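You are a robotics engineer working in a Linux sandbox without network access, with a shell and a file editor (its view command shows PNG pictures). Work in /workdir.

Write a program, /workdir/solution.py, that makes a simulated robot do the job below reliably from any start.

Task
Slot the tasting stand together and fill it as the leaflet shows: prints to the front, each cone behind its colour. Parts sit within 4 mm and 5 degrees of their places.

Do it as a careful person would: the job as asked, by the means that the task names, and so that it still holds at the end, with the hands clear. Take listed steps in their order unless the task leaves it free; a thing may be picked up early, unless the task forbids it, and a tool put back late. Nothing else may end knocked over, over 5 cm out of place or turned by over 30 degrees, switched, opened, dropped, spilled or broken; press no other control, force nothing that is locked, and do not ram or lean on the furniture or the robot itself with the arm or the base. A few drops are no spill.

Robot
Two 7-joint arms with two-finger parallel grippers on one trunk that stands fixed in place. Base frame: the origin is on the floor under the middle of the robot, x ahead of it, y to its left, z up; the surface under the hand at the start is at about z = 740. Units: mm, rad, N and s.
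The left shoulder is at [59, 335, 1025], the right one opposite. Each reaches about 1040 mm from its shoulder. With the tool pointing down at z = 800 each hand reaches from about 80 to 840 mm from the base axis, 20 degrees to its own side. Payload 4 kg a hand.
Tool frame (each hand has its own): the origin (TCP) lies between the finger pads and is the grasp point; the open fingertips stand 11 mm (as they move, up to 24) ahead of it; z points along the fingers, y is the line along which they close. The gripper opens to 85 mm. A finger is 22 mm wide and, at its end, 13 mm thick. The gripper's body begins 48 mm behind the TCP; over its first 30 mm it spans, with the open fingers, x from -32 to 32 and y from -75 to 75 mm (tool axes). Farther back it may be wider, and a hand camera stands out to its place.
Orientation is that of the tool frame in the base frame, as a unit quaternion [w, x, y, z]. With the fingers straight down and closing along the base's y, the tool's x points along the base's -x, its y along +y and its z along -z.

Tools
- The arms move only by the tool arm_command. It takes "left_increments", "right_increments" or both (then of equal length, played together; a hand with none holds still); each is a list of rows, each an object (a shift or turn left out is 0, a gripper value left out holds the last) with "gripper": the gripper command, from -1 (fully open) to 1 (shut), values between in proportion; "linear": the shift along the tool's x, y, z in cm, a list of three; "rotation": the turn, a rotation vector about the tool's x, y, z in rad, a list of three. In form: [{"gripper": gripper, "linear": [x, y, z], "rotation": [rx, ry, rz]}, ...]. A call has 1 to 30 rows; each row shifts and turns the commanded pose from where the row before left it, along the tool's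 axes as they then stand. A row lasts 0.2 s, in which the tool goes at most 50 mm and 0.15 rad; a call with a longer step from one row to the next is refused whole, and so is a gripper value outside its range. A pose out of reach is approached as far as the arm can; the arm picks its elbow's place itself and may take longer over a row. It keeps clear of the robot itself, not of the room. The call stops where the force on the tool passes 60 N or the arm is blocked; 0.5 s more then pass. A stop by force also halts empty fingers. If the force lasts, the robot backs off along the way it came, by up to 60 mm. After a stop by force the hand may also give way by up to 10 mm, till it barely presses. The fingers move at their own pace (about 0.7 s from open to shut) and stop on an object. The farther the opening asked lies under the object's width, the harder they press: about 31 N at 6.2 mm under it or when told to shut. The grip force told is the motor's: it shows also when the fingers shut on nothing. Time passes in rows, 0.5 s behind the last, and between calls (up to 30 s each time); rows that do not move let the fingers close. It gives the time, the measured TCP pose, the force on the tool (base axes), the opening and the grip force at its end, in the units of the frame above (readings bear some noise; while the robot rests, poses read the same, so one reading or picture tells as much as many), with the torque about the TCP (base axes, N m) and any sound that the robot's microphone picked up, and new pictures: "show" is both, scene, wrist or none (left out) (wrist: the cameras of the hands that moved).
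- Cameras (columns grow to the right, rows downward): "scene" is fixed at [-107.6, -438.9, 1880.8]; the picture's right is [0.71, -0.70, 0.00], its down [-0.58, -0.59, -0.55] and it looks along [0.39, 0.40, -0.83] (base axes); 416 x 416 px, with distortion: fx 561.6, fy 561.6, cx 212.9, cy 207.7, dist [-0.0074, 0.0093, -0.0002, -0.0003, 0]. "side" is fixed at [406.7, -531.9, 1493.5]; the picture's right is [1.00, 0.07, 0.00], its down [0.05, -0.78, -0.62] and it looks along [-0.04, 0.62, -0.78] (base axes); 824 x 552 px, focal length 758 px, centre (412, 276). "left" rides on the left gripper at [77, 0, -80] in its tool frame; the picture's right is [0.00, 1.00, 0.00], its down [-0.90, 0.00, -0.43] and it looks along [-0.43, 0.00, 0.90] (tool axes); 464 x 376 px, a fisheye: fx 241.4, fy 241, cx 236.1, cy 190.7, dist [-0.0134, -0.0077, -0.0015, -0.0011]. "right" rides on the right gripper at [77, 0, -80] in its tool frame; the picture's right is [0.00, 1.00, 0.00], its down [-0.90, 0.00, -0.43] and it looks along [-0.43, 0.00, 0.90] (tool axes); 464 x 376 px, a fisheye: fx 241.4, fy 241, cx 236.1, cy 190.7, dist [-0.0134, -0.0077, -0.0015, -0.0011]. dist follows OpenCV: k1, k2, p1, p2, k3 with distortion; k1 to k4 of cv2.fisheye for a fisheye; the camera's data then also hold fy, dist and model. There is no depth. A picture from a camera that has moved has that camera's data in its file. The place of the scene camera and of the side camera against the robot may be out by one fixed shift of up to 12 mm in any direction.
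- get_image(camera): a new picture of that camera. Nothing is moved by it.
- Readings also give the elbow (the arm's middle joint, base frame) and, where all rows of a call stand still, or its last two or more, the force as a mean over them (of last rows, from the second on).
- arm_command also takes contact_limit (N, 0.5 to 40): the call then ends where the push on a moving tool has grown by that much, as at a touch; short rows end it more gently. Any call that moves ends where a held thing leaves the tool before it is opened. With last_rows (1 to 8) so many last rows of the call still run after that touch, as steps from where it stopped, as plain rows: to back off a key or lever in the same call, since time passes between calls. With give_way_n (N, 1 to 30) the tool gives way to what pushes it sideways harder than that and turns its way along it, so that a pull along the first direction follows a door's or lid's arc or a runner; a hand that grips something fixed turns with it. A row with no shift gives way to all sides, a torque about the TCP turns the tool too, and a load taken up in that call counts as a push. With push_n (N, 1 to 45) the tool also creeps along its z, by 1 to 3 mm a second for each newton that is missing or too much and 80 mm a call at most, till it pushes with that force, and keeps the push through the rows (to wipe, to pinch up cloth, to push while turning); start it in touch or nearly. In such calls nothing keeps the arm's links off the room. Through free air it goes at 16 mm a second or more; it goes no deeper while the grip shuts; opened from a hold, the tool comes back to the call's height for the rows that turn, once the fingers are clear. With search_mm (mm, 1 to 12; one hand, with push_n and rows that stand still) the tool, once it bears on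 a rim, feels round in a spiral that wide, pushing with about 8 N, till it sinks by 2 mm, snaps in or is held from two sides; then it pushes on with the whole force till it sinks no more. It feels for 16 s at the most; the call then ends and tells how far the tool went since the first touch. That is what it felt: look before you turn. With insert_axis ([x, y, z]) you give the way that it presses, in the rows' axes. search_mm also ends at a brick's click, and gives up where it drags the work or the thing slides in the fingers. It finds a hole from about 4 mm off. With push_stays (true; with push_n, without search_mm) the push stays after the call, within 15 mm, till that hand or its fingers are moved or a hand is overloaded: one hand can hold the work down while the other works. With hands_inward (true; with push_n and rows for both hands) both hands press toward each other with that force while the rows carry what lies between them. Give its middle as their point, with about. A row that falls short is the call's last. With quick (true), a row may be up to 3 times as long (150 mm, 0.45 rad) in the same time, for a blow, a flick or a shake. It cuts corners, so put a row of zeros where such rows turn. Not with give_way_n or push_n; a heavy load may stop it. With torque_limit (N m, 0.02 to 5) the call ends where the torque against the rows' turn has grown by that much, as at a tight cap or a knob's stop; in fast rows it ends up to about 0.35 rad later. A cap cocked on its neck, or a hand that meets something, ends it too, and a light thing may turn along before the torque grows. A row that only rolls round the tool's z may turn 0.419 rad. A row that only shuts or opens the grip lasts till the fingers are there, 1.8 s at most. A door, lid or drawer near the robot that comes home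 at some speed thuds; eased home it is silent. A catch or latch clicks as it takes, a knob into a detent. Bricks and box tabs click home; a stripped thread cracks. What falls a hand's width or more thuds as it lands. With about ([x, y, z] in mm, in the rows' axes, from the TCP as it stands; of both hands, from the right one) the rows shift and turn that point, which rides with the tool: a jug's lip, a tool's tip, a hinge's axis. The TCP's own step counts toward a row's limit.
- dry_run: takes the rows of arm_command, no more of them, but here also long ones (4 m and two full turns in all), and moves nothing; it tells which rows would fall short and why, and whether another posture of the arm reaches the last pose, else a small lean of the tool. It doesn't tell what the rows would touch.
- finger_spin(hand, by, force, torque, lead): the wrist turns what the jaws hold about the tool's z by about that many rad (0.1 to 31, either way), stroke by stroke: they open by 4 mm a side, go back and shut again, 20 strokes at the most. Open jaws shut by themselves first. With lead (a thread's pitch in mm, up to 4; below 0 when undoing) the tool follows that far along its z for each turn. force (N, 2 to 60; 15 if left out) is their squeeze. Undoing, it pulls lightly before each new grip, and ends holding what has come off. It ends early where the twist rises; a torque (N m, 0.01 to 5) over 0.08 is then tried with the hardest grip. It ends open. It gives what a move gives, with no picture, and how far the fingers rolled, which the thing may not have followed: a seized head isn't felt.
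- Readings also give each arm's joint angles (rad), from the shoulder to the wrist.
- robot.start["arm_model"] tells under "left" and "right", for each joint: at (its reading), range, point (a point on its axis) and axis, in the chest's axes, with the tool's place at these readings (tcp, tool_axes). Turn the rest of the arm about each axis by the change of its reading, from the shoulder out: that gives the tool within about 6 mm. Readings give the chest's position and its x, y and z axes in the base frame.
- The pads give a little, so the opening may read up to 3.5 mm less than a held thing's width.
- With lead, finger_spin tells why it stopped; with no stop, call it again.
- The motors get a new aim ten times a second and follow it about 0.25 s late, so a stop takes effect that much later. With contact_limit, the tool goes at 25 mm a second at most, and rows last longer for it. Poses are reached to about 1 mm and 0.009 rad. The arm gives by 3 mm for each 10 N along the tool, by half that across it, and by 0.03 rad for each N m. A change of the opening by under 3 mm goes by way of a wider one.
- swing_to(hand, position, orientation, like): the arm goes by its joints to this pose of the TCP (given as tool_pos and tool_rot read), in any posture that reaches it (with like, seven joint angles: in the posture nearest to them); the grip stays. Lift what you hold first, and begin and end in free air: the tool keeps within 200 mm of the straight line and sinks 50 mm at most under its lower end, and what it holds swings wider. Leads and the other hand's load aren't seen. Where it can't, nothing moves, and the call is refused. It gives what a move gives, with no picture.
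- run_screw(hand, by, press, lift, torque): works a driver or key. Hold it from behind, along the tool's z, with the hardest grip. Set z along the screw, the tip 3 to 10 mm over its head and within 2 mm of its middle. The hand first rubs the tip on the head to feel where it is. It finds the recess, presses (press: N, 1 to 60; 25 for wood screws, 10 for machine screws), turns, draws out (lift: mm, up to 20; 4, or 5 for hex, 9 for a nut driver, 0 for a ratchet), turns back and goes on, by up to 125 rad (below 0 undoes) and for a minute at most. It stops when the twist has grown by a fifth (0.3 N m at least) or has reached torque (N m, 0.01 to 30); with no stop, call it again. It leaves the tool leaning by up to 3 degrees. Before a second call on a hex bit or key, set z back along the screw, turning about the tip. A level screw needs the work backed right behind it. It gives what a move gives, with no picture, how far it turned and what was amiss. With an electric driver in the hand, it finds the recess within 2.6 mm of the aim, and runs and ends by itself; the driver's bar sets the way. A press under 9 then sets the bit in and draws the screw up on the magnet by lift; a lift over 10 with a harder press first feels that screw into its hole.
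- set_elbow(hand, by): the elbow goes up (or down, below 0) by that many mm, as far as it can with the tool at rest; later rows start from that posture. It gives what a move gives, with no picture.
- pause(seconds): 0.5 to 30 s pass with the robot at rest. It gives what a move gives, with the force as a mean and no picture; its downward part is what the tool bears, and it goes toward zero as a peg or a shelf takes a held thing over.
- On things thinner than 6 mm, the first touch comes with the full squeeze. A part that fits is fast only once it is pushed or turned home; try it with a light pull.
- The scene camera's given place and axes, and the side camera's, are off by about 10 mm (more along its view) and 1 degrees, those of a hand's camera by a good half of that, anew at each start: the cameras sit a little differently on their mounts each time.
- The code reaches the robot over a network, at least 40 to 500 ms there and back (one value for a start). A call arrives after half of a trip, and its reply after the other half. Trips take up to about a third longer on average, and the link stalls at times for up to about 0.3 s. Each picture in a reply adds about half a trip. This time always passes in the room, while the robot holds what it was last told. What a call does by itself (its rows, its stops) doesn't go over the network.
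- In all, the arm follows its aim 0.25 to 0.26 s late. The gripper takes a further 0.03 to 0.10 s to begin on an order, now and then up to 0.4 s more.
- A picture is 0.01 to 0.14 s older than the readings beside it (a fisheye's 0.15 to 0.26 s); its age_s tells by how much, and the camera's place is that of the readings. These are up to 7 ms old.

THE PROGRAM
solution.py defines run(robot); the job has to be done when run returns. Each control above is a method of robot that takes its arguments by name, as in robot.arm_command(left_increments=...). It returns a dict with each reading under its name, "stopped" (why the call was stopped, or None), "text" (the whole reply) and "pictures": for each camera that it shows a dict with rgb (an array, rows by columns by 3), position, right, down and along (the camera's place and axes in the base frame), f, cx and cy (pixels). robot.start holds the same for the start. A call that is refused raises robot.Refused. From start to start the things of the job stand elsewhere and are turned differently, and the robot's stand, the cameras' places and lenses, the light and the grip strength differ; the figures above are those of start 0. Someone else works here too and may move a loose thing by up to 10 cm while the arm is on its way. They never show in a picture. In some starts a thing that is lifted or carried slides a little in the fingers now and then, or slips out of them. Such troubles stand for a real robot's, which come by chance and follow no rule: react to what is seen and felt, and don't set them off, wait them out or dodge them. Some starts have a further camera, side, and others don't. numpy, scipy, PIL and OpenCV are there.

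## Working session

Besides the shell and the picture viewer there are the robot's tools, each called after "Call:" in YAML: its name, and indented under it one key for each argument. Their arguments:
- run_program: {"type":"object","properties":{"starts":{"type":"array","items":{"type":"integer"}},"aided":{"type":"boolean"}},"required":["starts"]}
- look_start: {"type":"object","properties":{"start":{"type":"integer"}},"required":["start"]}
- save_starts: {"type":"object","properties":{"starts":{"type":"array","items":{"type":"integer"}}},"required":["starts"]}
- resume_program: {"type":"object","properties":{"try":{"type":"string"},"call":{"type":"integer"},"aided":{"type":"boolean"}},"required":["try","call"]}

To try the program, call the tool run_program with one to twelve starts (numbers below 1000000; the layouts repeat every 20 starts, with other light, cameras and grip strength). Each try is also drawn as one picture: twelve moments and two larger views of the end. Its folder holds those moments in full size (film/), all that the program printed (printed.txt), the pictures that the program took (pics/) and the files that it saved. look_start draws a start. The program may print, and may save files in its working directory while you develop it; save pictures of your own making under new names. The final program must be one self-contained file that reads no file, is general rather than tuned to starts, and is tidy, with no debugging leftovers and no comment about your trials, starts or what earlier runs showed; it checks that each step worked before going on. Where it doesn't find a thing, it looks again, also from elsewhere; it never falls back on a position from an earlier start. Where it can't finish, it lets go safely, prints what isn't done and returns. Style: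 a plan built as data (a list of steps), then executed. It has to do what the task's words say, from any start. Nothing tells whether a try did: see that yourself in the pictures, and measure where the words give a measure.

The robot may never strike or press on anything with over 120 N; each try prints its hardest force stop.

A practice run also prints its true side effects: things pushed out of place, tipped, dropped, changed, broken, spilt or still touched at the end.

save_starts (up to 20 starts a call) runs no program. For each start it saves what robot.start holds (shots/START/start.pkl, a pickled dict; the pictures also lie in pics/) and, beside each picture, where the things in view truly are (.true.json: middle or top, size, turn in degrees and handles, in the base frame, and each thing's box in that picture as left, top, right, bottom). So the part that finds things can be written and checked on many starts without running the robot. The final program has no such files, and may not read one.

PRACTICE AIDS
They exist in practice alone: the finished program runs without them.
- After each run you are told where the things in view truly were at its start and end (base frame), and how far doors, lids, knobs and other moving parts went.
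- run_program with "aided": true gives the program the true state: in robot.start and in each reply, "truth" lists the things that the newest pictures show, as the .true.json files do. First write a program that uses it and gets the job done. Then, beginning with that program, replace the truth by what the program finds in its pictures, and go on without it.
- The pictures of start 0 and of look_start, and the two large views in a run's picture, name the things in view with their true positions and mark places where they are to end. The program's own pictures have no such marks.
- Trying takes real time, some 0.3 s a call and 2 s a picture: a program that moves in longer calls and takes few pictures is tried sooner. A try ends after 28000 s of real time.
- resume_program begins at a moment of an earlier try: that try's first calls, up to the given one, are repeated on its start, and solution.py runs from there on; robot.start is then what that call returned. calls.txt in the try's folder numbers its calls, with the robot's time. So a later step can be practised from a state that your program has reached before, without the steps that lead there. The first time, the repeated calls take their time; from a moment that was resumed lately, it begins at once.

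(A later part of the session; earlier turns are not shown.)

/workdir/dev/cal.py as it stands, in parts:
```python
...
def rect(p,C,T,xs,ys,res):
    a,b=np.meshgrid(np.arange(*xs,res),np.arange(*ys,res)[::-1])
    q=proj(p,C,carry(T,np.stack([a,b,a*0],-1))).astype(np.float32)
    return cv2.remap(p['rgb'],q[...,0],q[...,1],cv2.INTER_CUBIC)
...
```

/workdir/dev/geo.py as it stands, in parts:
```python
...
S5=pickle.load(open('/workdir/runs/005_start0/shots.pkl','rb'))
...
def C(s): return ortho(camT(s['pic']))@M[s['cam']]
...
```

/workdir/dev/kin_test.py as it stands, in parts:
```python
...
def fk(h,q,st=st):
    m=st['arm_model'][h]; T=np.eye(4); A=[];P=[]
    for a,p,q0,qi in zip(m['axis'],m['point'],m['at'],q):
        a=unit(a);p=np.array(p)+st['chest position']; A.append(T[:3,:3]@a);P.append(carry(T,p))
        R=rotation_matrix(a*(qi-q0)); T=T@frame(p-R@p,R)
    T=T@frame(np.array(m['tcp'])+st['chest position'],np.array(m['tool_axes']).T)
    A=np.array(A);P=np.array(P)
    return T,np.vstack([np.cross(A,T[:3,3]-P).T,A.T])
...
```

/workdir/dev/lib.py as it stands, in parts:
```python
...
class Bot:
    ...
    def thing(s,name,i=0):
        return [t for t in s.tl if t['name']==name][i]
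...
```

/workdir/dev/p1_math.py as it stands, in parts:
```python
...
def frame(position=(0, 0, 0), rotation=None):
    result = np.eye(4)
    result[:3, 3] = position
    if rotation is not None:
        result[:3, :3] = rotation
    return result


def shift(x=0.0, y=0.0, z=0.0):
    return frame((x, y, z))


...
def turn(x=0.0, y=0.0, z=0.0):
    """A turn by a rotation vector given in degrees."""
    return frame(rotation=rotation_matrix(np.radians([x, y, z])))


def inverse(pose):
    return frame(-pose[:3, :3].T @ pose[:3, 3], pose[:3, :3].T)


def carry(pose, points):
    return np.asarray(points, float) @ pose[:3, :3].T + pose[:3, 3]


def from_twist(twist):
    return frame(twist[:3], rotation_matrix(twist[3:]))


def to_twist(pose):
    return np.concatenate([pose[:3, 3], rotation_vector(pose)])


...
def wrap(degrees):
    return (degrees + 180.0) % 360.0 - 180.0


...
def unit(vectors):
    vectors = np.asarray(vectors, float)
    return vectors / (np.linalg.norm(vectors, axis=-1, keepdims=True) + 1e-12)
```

```bash
cd /workdir/dev; cat > p2_shapes.py <<'E'
# ---------------------------------------------------------------- the parts (mm)
# A part's x runs to the right, its y to the back and its z up; its origin is under its middle.

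TABLE = 740.0
THICK = 6.0
PLINTH_TOP = 24.0
SLOT_X, SLOT_Y = 115.0, 18.5
POCKET = (70.0, -65.7)
POCKET_DEPTH = 10.0
TAB, SHOULDER, NOTCH, NOTCH_Y = 15.0, 89.0, 20.0, 50.0
HOLES = (-79.5, -26.5, 26.5, 79.5)
CONE_HEIGHT, CONE_RADIUS, CONE_SUNK = 100.0, 23.0, 69.5
POT_HEIGHT, POT_RADIUS = 44.0, 14.0
CONE_COLOURS = ("red", "yellow", "green", "blue")

# Hue, half width of the hue, saturation range and brightness range, taking the table as white.
PAINTS = {
    "brown": (18, 9, (0.24, 0.58), (0.25, 0.80)),
    "wood": (35, 6, (0.27, 0.68), (0.35, 2.0)),
    "red": (2, 10, (0.52, 1.0), (0.22, 2.0)),
    "yellow": (47, 7, (0.62, 1.0), (0.25, 2.0)),
    "green": (118, 25, (0.35, 1.0), (0.14, 2.0)),
    "blue": (226, 18, (0.42, 1.0), (0.14, 2.0)),
    "white": (0, 360, (-1.0, 0.22), (0.72, 2.0)),
    "picks": (34, 14, (0.25, 0.85), (0.08, 0.85)),
}


class Boxes:
    """A set of oriented boxes."""

    def __init__(self, centres, halves, axes):
        self.centres, self.halves, self.axes = centres, halves, axes

    @staticmethod
    def of(spans):
        """From rows of x0, x1, y0, y1, z0, z1."""
        spans = np.asarray(spans, float).reshape(-1, 3, 2)
        return Boxes(spans.mean(2), np.abs(np.diff(spans, axis=2))[..., 0] / 2,
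                     np.tile(np.eye(3), (len(spans), 1, 1)))

    @staticmethod
    def around(start, end, radius):
        """A square bar from start to end."""
        along = unit(end - start)
        across = unit(np.cross(along, (0, 0, 1) if abs(along[2]) < 0.9 else (1, 0, 0)))
        half = (radius, radius, np.linalg.norm(end - start) / 2 + 0.7 * radius)
        return Boxes(((start + end) / 2)[None], np.array([half]),
                     np.array([[across, np.cross(along, across), along]]))

    @staticmethod
    def join(groups):
        groups = [Boxes.of([])] + list(groups)
        return Boxes(*(np.concatenate([getattr(group, name) for group in groups])
                       for name in ("centres", "halves", "axes")))

    def at(self, pose):
        return Boxes(carry(pose, self.centres), self.halves, self.axes @ pose[:3, :3].T)

    def clearance(self, other):
        """A lower bound of the distance to the other boxes, below 0 where they overlap."""
        offsets = other.centres[None] - self.centres[:, None]
        cosines = np.abs(np.einsum("aik,bjk->abij", self.axes, other.axes))
        mine = (np.abs(np.einsum("aik,abk->abi", self.axes, offsets)) - self.halves[:, None]
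                - np.einsum("abij,bj->abi", cosines, other.halves))
        theirs = (np.abs(np.einsum("bjk,abk->abj", other.axes, offsets)) - other.halves[None]
                  - np.einsum("abij,ai->abj", cosines, self.halves))
        apart = np.maximum(mine.max(2), theirs.max(2))
        a, b = np.nonzero(apart < 60)
        if len(a):
            normals = unit(np.cross(self.axes[a][:, :, None], other.axes[b][:, None]).reshape(-1, 9, 3))
            spans = sum((np.abs(normals @ boxes.axes[i].transpose(0, 2, 1)) * boxes.halves[i][:, None]).sum(2)
                        for boxes, i in ((self, a), (other, b)))
            across = np.abs((normals * offsets[a, b][:, None]).sum(2)) - spans
            across[np.linalg.norm(normals, axis=2) < 0.9] = -np.inf
            apart[a, b] = np.maximum(apart[a, b], across.max(1))
        return float(apart.min(initial=np.inf))

    def hide(self, eye, points, grow=0.0):
        """For each point, whether a box stands between it and the eye."""
        starts = np.einsum("bij,bj->bi", self.axes, eye - self.centres)[:, None]
        rays = (points - eye)[None] @ self.axes.transpose(0, 2, 1)
        rays[np.abs(rays) < 1e-9] = 1e-9
        halves = (self.halves + grow)[:, None]
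        low, high = (-halves - starts) / rays, (halves - starts) / rays
        enter, leave = np.minimum(low, high).max(2), np.maximum(low, high).min(2)
        return ((enter < leave) & (enter > 0) & (enter < 1)).any(0)


def rectangle(x0, x1, y0, y1):
    return [(x0, y0), (x1, y0), (x1, y1), (x0, y1)]


def circle(x, y, radius, count=20):
    angles = np.arange(count) * 2 * np.pi / count
    radius *= 1 + (np.pi / count) ** 2 / 2
    return list(zip(x + radius * np.cos(angles), y + radius * np.sin(angles)))


def mirrored(right_half):
    return right_half + [(-x, y) for x, y in reversed(right_half)]


def grid(xs, ys, zs):
    return np.stack(np.meshgrid(xs, ys, zs, indexing="ij"), -1).reshape(-1, 3).astype(float)


class Board:
    """A flat part: its outline, holes and prints, extruded along y (upright) or along z."""

    def __init__(self, paint, outline, depth, upright, spans, holes=(), pits=(), spacing=6.0):
        self.boxes = Boxes.of(spans)
        self.paint, self.spacing, self.upright = paint, spacing, upright
        self.normal = np.array([0.0, -1, 0] if upright else [0.0, 0, 1])
        self.levels = (-depth / 2, depth / 2) if upright else (0.0, depth)
        self.rows, self.paints = [], []
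        for loop in [outline] + [hole[::-1] for hole in holes]:
            self._add_loop(loop)
        for pit in pits:
            self.add_print(pit[::-1], paint)

    def _lift(self, point, level=0.0):
        flat = (point[0], 0, point[1]) if self.upright else (point[0], point[1], 0)
        return np.array(flat, float) + level * self.normal

    def _walk(self, loop):
        """Points along a loop, with the way along it and the way out of it."""
        loop = np.array(loop, float)
        for start, end in zip(loop, np.roll(loop, -1, 0)):
            length = np.linalg.norm(end - start)
            along = (end - start) / length
            count = max(2 if length > 5.5 else 1, int(length / self.spacing))
            for share in (np.arange(count) + 0.5) / count:
                yield start + share * (end - start), self._lift(along), self._lift((along[1], -along[0]))

    def _add(self, point, tangent, first, second, paint):
        """An edge point that shows where just one of the two facets that meet in it does."""
        self.rows.append(np.concatenate([point, tangent, first, second]))
        self.paints.append(paint)

    def _add_loop(self, loop):
        for point, along, out in self._walk(loop):
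            for level, side in zip(self.levels, (-1, 1)):
                self._add(self._lift(point, level), along, side * self.normal, out, self.paint)
        loop = np.array(loop, float)
        for before, corner, after in zip(np.roll(loop, 1, 0), loop, np.roll(loop, -1, 0)):
            into, onward = unit(corner - before), unit(after - corner)
            if into[0] * onward[1] - into[1] * onward[0] > 0.5:
                for level in np.linspace(*self.levels, 7)[2:5]:
                    self._add(self._lift(corner, level), self.normal, self._lift((into[1], -into[0])),
                              self._lift((onward[1], -onward[0])), self.paint)

    def add_print(self, loop, paint):
        """An edge of paint on the front (or top) face."""
        for point, along, out in self._walk(loop):
            self._add(self._lift(point, self.levels[1]), along, self.normal, 1e-6 * out, paint)

    def edges(self, eye):
        """The edge points that face the eye: place, tangent, the way into their paint, the paint."""
        points, tangents, first, second = np.split(np.array(self.rows), 4, axis=1)
        sight = unit(eye - points)
        facing_first, facing_second = (sight * first).sum(1), (sight * second).sum(1)
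        printed = np.linalg.norm(second, axis=1) < 0.5
        shown = np.where(printed, facing_first > 0.2, (facing_first > 0) != (facing_second > 0))
        inward = np.where(printed[:, None], -unit(second), -(first + second))
        return points[shown], tangents[shown], inward[shown], np.array(self.paints)[shown]


def round_spans(radius, bottom, top):
    """Boxes that together come close to a cylinder."""
    square = Boxes.of([(-radius, radius, -0.27 * radius, 0.27 * radius, bottom, top)])
    return Boxes.join(square.at(turn(z=angle)) for angle in range(0, 180, 30))


def ring(radius, height, angles):
    """Points, tangents and outward directions of a level circle."""
    out = np.stack([np.cos(angles), np.sin(angles), 0 * angles], 1)
    return radius * out + (0, 0, height), np.cross((0, 0, 1), out), out


def flanks(eye, radius, slope, heights):
    """The two outline flanks of an upright round body whose radius grows by slope from radius at z = 0."""
    reach = (radius + slope * eye[2]) / max(np.hypot(eye[0], eye[1]), 1e-6)
    if reach > 0.95:
        return []
    angles = math.atan2(eye[1], eye[0]) + np.array([-1, 1]) * math.acos(reach)
    rings = [ring(radius + slope * height, height, angles) for height in heights]
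    return [(points, unit(slope * out + (0, 0, 1)), -out) for points, _, out in rings]


class Cone:
    SLOPE = 0.215

    def __init__(self, paint):
        self.paint = paint
        self.boxes = Boxes.join([round_spans(CONE_RADIUS, 85, CONE_HEIGHT), round_spans(19.5, 68, 85),
                                 Boxes.of([(-14, 14, -14, 14, 35, 68), (-7, 7, -7, 7, 0, 35)])])

    def edges(self, eye):
        tip = CONE_RADIUS - self.SLOPE * CONE_HEIGHT
        pieces = flanks(eye, tip, self.SLOPE, list(range(6, 62, 5)) + list(range(74, 100, 3)))
        points, tangents, out = ring(CONE_RADIUS, CONE_HEIGHT, np.radians(np.arange(0, 360, 10)))
        outer = (unit(eye - points) * (out - (0, 0, self.SLOPE))).sum(1) > 0.12
        pieces.append((points[outer], tangents[outer], -(self.SLOPE * out + (0, 0, 1))[outer]))
        paints = [self.paint] * sum(len(piece[0]) for piece in pieces)
        pieces.append((points[~outer], tangents[~outer], -out[~outer]))
        paints += [""] * int((~outer).sum())
        return (*(np.concatenate(column) for column in zip(*pieces)), np.array(paints))


class Pot:
    paint = "white"
    boxes = Boxes.join([round_spans(POT_RADIUS, 0, POT_HEIGHT), Boxes.of([(-9, 9, -9, 9, 44, 58)])])

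    def edges(self, eye):
        pieces = flanks(eye, POT_RADIUS, 0.0, range(6, 44, 4))
        around = math.atan2(eye[1], eye[0]) + np.radians(np.arange(-105, 106, 7))
        pieces.append(ring(11.8, POT_HEIGHT, around))
        columns = [np.concatenate(column) for column in zip(*pieces)]
        return (*columns, np.array(["white"] * len(columns[0])))


def notched_foot(x):
    """The right half of the lower edge of a board that hangs in the side boards' notches."""
    return [(x - 6.3, 0), (x - 3.3, 3), (x - 3.3, NOTCH), (x + 3.3, NOTCH), (x + 3.3, 3), (x + 6.3, 0),
            (128, 0), (131, 3)]


def both_sides(spans):
    return list(spans) + [(-x1, -x0, *rest) for x0, x1, *rest in spans]


def make_rail(colours):
    rail = Board("white", mirrored(notched_foot(SLOT_X) + [(131, 47), (128, 50)]), THICK, True,
                 [(-111.7, 111.7, -3, 3, 0, 50)]
                 + both_sides([(111.7, 118.3, -3, 3, NOTCH, 50), (118.3, 131, -3, 3, 0, 50)]))
    for x, colour in zip(HOLES, colours):
        rail.add_print(rectangle(x - 21.2, x + 21.2, 21, 44), colour)
    return rail


PLINTH = Board("brown", rectangle(-135, 135, -88.5, 88.5), PLINTH_TOP, False,
               [(-135, 135, -88.5, 88.5, 0, PLINTH_TOP)], spacing=7.0,
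               pits=[circle(*POCKET, 14.7)]
               + [rectangle(x - 3.3, x + 3.3, SLOT_Y - 40.5, SLOT_Y + 40.5) for x in (-SLOT_X, SLOT_X)])
SIDE = Board("wood", mirrored([(40, 0), (40, TAB), (66, TAB), (66, 86), (63, SHOULDER), (56.3, SHOULDER),
                               (53.3, 86), (53.3, 69), (46.7, 69), (46.7, 86), (43.7, SHOULDER),
                               (12, SHOULDER), (12, 96), (9, 99)]), THICK, True,
             [(-40, 40, -3, 3, 0, TAB), (-66, 66, -3, 3, TAB, 69), (-46.7, 46.7, -3, 3, 69, SHOULDER),
              (-12, 12, -3, 3, SHOULDER, 99)] + both_sides([(53.3, 66, -3, 3, 69, SHOULDER)]), spacing=4.0)
SIGN = Board("red", mirrored(notched_foot(SLOT_X) + [(131, 105), (110, 121.5), (55, 133.5)]), THICK, True,
             [(-111.7, 111.7, -3, 3, 0, 122), (-90, 90, -3, 3, 122, 134)]
             + both_sides([(111.7, 118.3, -3, 3, NOTCH, 118), (118.3, 131, -3, 3, 0, 110)]))
SHELF = Board("wood", rectangle(-131, 131, -26, 26), THICK, False,
              [(-131, 131, y0, y1, 0, THICK) for y0, y1 in ((-26, -16.5), (16.5, 26))]
              + [(x - 10, x + 10, -16.5, 16.5, 0, THICK) for x in (-53, 0, 53)]
              + both_sides([(96, 111.3, -16.5, 16.5, 0, THICK), (118.7, 131, -16.5, 16.5, 0, THICK)]),
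              holes=[circle(x, 0, 16.5) for x in HOLES]
              + [rectangle(x - 3.7, x + 3.7, -12.5, 12.5) for x in (-SLOT_X, SLOT_X)])


class Fixture:
    """A thing that is only kept clear of."""

    def __init__(self, boxes):
        self.boxes = boxes


RACK = Fixture(Boxes.of([(-100, 100, -85, 85, 0, 6)]
                        + [(-100, 100, y + d, y + d + 7, 6, 24) for y in (-63, -21, 21, 63) for d in (-11, 4)]))
SHELF_REST = Fixture(Boxes.of(both_sides([(46, 59, -34, 34, 0, 14)])))
CARRIER = Fixture(Boxes.of([(-150, 150, -40, 40, 79, 85), (-150, 150, -40, 40, 0, 4)]
                           + both_sides([(144, 150, -40, 40, 0, 85)])))
LEAFLET_LEAN = 36.0
LEAFLET = Fixture(Boxes.of([(-212, 212, 0, 120, 0, 330)]).at(turn(x=-LEAFLET_LEAN)))


class Thing:
    def __init__(self, name, shape, pose):
        self.name, self.shape, self.pose = name, shape, pose

    def boxes(self):
        return self.shape.boxes.at(self.pose)


E
cat > p3_vision.py <<'E'
# ---------------------------------------------------------------- seeing

CAMERA_LEAN = 25.5
MOUNT = shift(77, 0, -80) @ turn(y=-CAMERA_LEAN) @ turn(z=90)
MOUNT_PLAY = np.array([6, 6, 6, 0.012, 0.012, 0.012])


def freedom(x, y, z, roll, pitch, yaw):
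    """How far a fit may plausibly move a thing along (mm) and about (degrees) its own axes."""
    return np.array([x, y, z, *np.radians([roll, pitch, yaw])])


class Camera:
    """A hand's camera: where it really sits on its mount, and what the table looks like to it."""

    def __init__(self):
        self.offset = np.eye(4)
        self.white = None


class View:
    """One picture of a hand's camera."""

    def __init__(self, camera, picture):
        self.camera, self.lens = camera, picture
        self.rgb = np.asarray(picture["rgb"], np.float32)
        left, _, right = np.linalg.svd(np.stack([picture[key] for key in ("right", "down", "along")], 1))
        self.given = frame(picture["position"], left @ right)
        self.tool = self.given @ inverse(MOUNT)
        self.robot = Boxes.of([])
        self._likeness = {}

    @property
    def pose(self):
        return self.given @ self.camera.offset

    @property
    def eye(self):
        return self.pose[:3, 3]

    def pixels_of_rays(self, rays):
        x, y, z = np.moveaxis(rays, -1, 0)
        radius = np.hypot(x, y) + 1e-9
        angle = np.minimum(np.arctan2(radius, z), 1.4)
        bent = angle * np.polyval([*self.lens["dist"][::-1], 1], angle ** 2) / radius
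        return np.stack([self.lens["f"] * bent * x + self.lens["cx"],
                         self.lens["fy"] * bent * y + self.lens["cy"]], -1)

    def pixels(self, points):
        return self.pixels_of_rays(carry(inverse(self.pose), points))

    def covers(self, pixels, border=5):
        height, width = self.rgb.shape[:2]
        column, row = np.moveaxis(pixels, -1, 0)
        return ((column > border) & (column < width - 1 - border) & (row > border) & (row < height - 1 - border)
                & (np.hypot(column - self.lens["cx"], row - self.lens["cy"]) < 0.97 * self.lens["f"] - border))

    def table_colour(self):
        points = grid(np.arange(250, 600, 8), np.arange(-400, 400, 8), [TABLE])
        pixels = self.pixels(points)
        colours = sample(self.rgb, pixels[self.covers(pixels)][None])[0]
        colours = colours[colours.min(1) > 0.68 * colours.max(1)]
        return np.median(colours[colours.sum(1) >= np.percentile(colours.sum(1), 35)], axis=0)

    def likeness(self, paint):
        """For each pixel, from 0 to 1, how much it looks like the paint."""
        if paint not in self._likeness:
            hue, width, saturations, values = PAINTS[paint]
            balanced = (cv2.GaussianBlur(self.rgb, (0, 0), 0.6) / self.camera.white).astype(np.float32)
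            h, s, v = cv2.split(cv2.cvtColor(balanced, cv2.COLOR_RGB2HSV))
            margins = [(width - np.abs(wrap(h - hue))) / 5, (s - saturations[0]) / 0.1,
                       (saturations[1] - s) / 0.1, (v - values[0]) / 0.1, (values[1] - v) / 0.1]
            self._likeness[paint] = np.clip(np.min(margins, axis=0) + 0.5, 0, 1).astype(np.float32)
        return self._likeness[paint]

    def share(self, paint, points):
        """The mean likeness of the paint at those of the points that are in sight, and their number."""
        pixels = self.pixels(points)
        shown = self.covers(pixels) & ~self.robot.hide(self.eye, points)
        if not shown.any():
            return 0.0, 0
        return float(sample(self.likeness(paint), pixels[shown][None]).mean()), int(shown.sum())


def sample(image, pixels):
    pixels = np.ascontiguousarray(pixels, np.float32)
    return cv2.remap(image, pixels, None, cv2.INTER_LINEAR, borderMode=cv2.BORDER_REPLICATE)


def visible_edges(view, thing, others):
    """The thing's edge points that the view shows, in the thing's frame."""
    eye = carry(inverse(thing.pose), view.eye)
    points, tangents, inward, paints = thing.shape.edges(eye)
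    world = carry(thing.pose, points)
    keep = view.covers(view.pixels(world))
    keep[keep] = ~view.robot.hide(view.eye, world[keep], 1.0)
    keep[keep] = ~others.hide(view.eye, world[keep], -0.4)
    if isinstance(thing.shape, Board):
        keep[keep] = ~thing.shape.boxes.hide(eye, points[keep], -1.5)
    return points[keep], tangents[keep], inward[keep], paints[keep]


def match_edges(view, thing, edges, reach):
    """Look across each edge, up to reach pixels, for the step in colour that it makes."""
    points, tangents, inward, paints = edges
    here = view.pixels(carry(thing.pose, points))
    along = unit(view.pixels(carry(thing.pose, points + 0.5 * tangents)) - here)
    normals = np.stack([along[:, 1], -along[:, 0]], 1)
    inside = view.pixels(carry(thing.pose, points + 0.5 * inward)) - here
    normals[(normals * inside).sum(1) > 0] *= -1
    steps = np.arange(-reach - 3, reach + 3.01, 0.5)
    lines = here[:, None] + steps[None, :, None] * normals[:, None]
    profile = sum(sample(view.rgb, lines + aside * along[:, None]) for aside in (-1, 0, 1)) / 3
    contrast = 2 * np.linalg.norm(ndimage.gaussian_filter1d(profile, 1.2, axis=1, order=1), axis=2)
    fitting = np.full(contrast.shape, 0.3)
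    for paint in set(paints) - {""}:
        rows = paints == paint
        like = ndimage.uniform_filter1d(sample(view.likeness(paint), lines[rows]), 3, axis=1)
        inner, outer = np.roll(like, 4, axis=1), np.roll(like, -4, axis=1)
        fitting[rows] = 0.03 + 0.2 * inner + np.maximum(inner - outer, 0)
    peak = (contrast >= np.roll(contrast, 1, 1)) & (contrast > np.roll(contrast, -1, 1)) & (np.abs(steps) <= reach)
    score = peak * (contrast > 3) * np.sqrt(contrast) * fitting * np.exp(-0.5 * (steps / (0.8 * reach)) ** 2)
    best, rows = np.clip(score.argmax(1), 1, len(steps) - 2), np.arange(len(points))
    before, top, after = (contrast[rows, best + k] for k in (-1, 0, 1))
    offsets = steps[best] + 0.25 * np.clip((before - after) / np.minimum(before - 2 * top + after, -1e-6), -2, 2)
    trust = (score[rows, best] > 0) * np.clip(top / 15, 0, 1) * np.clip(0.2 + fitting[rows, best], 0, 1)
    return here + offsets[:, None] * normals, normals, trust


def fit(thing, views, others, play, reaches=(8, 5, 3, 2), cameras=()):
    """Move the thing, and the given cameras on their mounts, until its edges lie on those in the views.

    Returns the share of the edge points that are borne out in each view, and their number.
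    """
    prior = thing.pose
    size = 6 + 6 * len(cameras)
    spread = np.concatenate([play] + [MOUNT_PLAY] * len(cameras))
    support = []
    for reach in reaches:
        matches = []
        for view in views:
            edges = visible_edges(view, thing, others)
            matches.append((edges[0], *match_edges(view, thing, edges, reach)) if len(edges[0]) else None)
        for scale in (0.5 * reach, 0.35 * reach, 0.22 * reach, 0.22 * reach):
            normal = np.diag(spread ** -2.0)
            drift = [to_twist(inverse(prior) @ thing.pose)] + [to_twist(camera.offset) for camera in cameras]
            pull = -normal @ np.concatenate(drift)
            support = []
            for view, match in zip(views, matches):
                if match is None:
                    support.append((0.0, 0))
                    continue
                points, found, normals, trust = match
                relative = inverse(view.pose) @ thing.pose
                rays = carry(relative, points)
                here = view.pixels_of_rays(rays)
                errors = ((found - here) * normals).sum(1)
                slopes = np.stack([((view.pixels_of_rays(rays + 0.01 * axis) - here) * normals).sum(1) / 0.01
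                                   for axis in np.eye(3)], 1)
                own = slopes @ relative[:3, :3]
                jacobian = np.zeros((len(points), size))
                jacobian[:, :6] = np.hstack([own, np.cross(points, own)])
                if view.camera in cameras:
                    first = 6 + 6 * cameras.index(view.camera)
                    jacobian[:, first:first + 6] = -np.hstack([slopes, np.cross(rays, slopes)])
                weights = trust / (1 + (errors / scale) ** 2) ** 2 / (2 * scale) ** 2
                normal += jacobian.T @ (weights[:, None] * jacobian)
                pull += jacobian.T @ (weights * errors)
                support.append((float(np.mean((trust > 0.1) & (np.abs(errors) < 0.9))), len(points)))
            step = np.linalg.solve(normal, pull)
            thing.pose = thing.pose @ from_twist(step[:6])
            for index, camera in enumerate(cameras):
                camera.offset = camera.offset @ from_twist(step[6 + 6 * index:12 + 6 * index])
    return support


def overall(support, least=20):
    """The share of edge points borne out over all views; too few points count as none."""
    return sum(share * count for share, count in support) / max(sum(count for _, count in support), least)


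def search(views, marks, area, yaws, others=None, pitch=4.0, base=TABLE):
    """Where on the table the marks (points, paint, weight) agree best with the views: (score, pose)."""
    pad = int(max(np.hypot(*points[:, :2].T).max() for points, _, _ in marks) / pitch) + 2
    xs = np.arange(area[0] - pad * pitch, area[1] + pad * pitch, pitch)
    ys = np.arange(area[2] - pad * pitch, area[3] + pad * pitch, pitch)
    maps = {}
    for points, paint, _ in marks:
        for height in set(np.round(points[:, 2])):
            if (paint, height) not in maps:
                maps[paint, height] = ground_map(views, paint, xs, ys, base + height, others)
    best = (-np.inf, None)
    for yaw in yaws:
        score = np.zeros((len(xs) - 2 * pad, len(ys) - 2 * pad), np.float32)
        for points, paint, weight in marks:
            cells = np.round(carry(turn(z=yaw), points)[:, :2] / pitch).astype(int) + pad
            for (i, j), height in zip(cells, np.round(points[:, 2])):
                score += weight / len(points) * maps[paint, height][i:i + score.shape[0], j:j + score.shape[1]]
        i, j = np.unravel_index(score.argmax(), score.shape)
        if score[i, j] > best[0]:
            best = (float(score[i, j]), shift(xs[i + pad], ys[j + pad], base) @ turn(z=yaw))
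    return best


def ground_map(views, paint, xs, ys, height, others):
    """The likeness of a paint over a level grid, as a mean of the views that see each cell."""
    points = grid(xs, ys, [height])
    coarse = grid(xs[::3], ys[::3], [height])
    total, count = np.zeros((len(xs), len(ys)), np.float32), 0.3
    for view in views:
        hidden = Boxes.join([view.robot] + ([others] if others else [])).hide(view.eye, coarse)
        hidden = np.kron(hidden.reshape(len(xs[::3]), -1), np.ones((3, 3), bool))[:len(xs), :len(ys)]
        pixels = view.pixels(points).reshape(len(xs), len(ys), 2)
        shown = view.covers(pixels) & ~hidden
        total += shown * sample(view.likeness(paint), pixels)
        count = count + shown
    return (total / count).astype(np.float32)


def rim(half_x, half_y, height, step=20):
    """Points round a level rectangle."""
    xs, ys = (np.linspace(-half, half, int(2 * half / step) + 1) for half in (half_x, half_y))
    return np.vstack([grid(xs, [-half_y, half_y], [height]), grid([-half_x, half_x], ys, [height])])


def disc(radius, height, count=8):
    return ring(radius, height, np.arange(count) * 2 * np.pi / count)[0]


def on_leaflet(xs, ups):
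    return carry(turn(x=-LEAFLET_LEAN), grid(xs, [0], ups))


PLINTH_MARKS = [(rim(127, 81, PLINTH_TOP, 30), "brown", 0.6), (rim(60, 40, PLINTH_TOP, 40), "brown", 0.4),
                (rim(148, 102, PLINTH_TOP / 2, 30), "brown", -0.8)]
SHELF_MARKS = [(grid(np.arange(-125, 126, 25), [-20, 20], [20]), "wood", 0.7),
               (grid([-104, -53, 0, 53, 104], [0], [20]), "wood", 0.3),
               (grid(HOLES, [-6, 6], [20]), "wood", -0.5), (rim(140, 35, 20, 30), "wood", -0.6)]
SIGN_MARKS = [(grid(np.arange(-120, 121, 24), [0], [36, 124]), "red", 0.6),
              (grid([-124, 124], [0], [36, 60, 84, 104]), "red", 0.4),
              (grid([-142, 142], [0], [36, 60, 84, 104]), "red", -0.4),
              (grid(np.arange(-60, 61, 30), [-42, -84], [84]), "wood", 0.4)]
POT_MARKS = [(np.vstack([disc(6, 48), disc(4, 54, 4)]), "picks", 1.0), (disc(22, 44, 12), "picks", -1.2),
             (np.vstack([disc(22, 44, 12), disc(10, 0, 6)]), "white", 0.4)]
LEAFLET_MARKS = [(on_leaflet(np.arange(-200, 201, 25), [2, 8]), "white", 0.3)]


def cone_marks(colour):
    """A cone in the carrier shows its colour on its flank from some side, and nothing of it further out."""
    return [(disc(10, 93), colour, 1.0), (disc(2, 36, 4), colour, 0.4), (disc(36, 104, 12), colour, -1.0)]


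E
cat > build.py <<'E'
import glob,sys
src=''.join(open(f).read() for f in sorted(glob.glob('/workdir/dev/p[0-9]_*.py')))
open('/workdir/dev/sol.py','w').write(src.rstrip()+'\n')
E
cat > leaf.py <<'E'
from geo import *
S4=pickle.load(open('/workdir/runs/004_start0/shots.pkl','rb'))
T=shift(697,-14,740)@turn(z=-92)@shift(y=-96.5)@turn(x=-36)@turn(x=90)
ims=[grid(rect(S4[i]['pic'],C(S4[i]),T,(-230,230),(-10,150),.55),(-230,230),(-10,150),.55,20) for i in(6,5)]
a=np.vstack(ims)
T=shift(529,-5,740+44)
b=np.hstack([grid(rect(S5[i]['pic'],C(S5[i]),T,(-24,24),(-24,24),.165),(-24,24),(-24,24),.165) for i in(28,29,22)])
c=np.hstack([grid(rect(S5[i]['pic'],C(S5[i]),T@shift(z=2),(-24,24),(-24,24),.165),(-24,24),(-24,24),.165) for i in(28,29,22)])
cv2.imwrite('/workdir/v.png',np.hstack([a,np.vstack([b,c])[:a.shape[0]]])[...,::-1])
E
python3 build.py; python3 leaf.py
```

```text
(no output)
```

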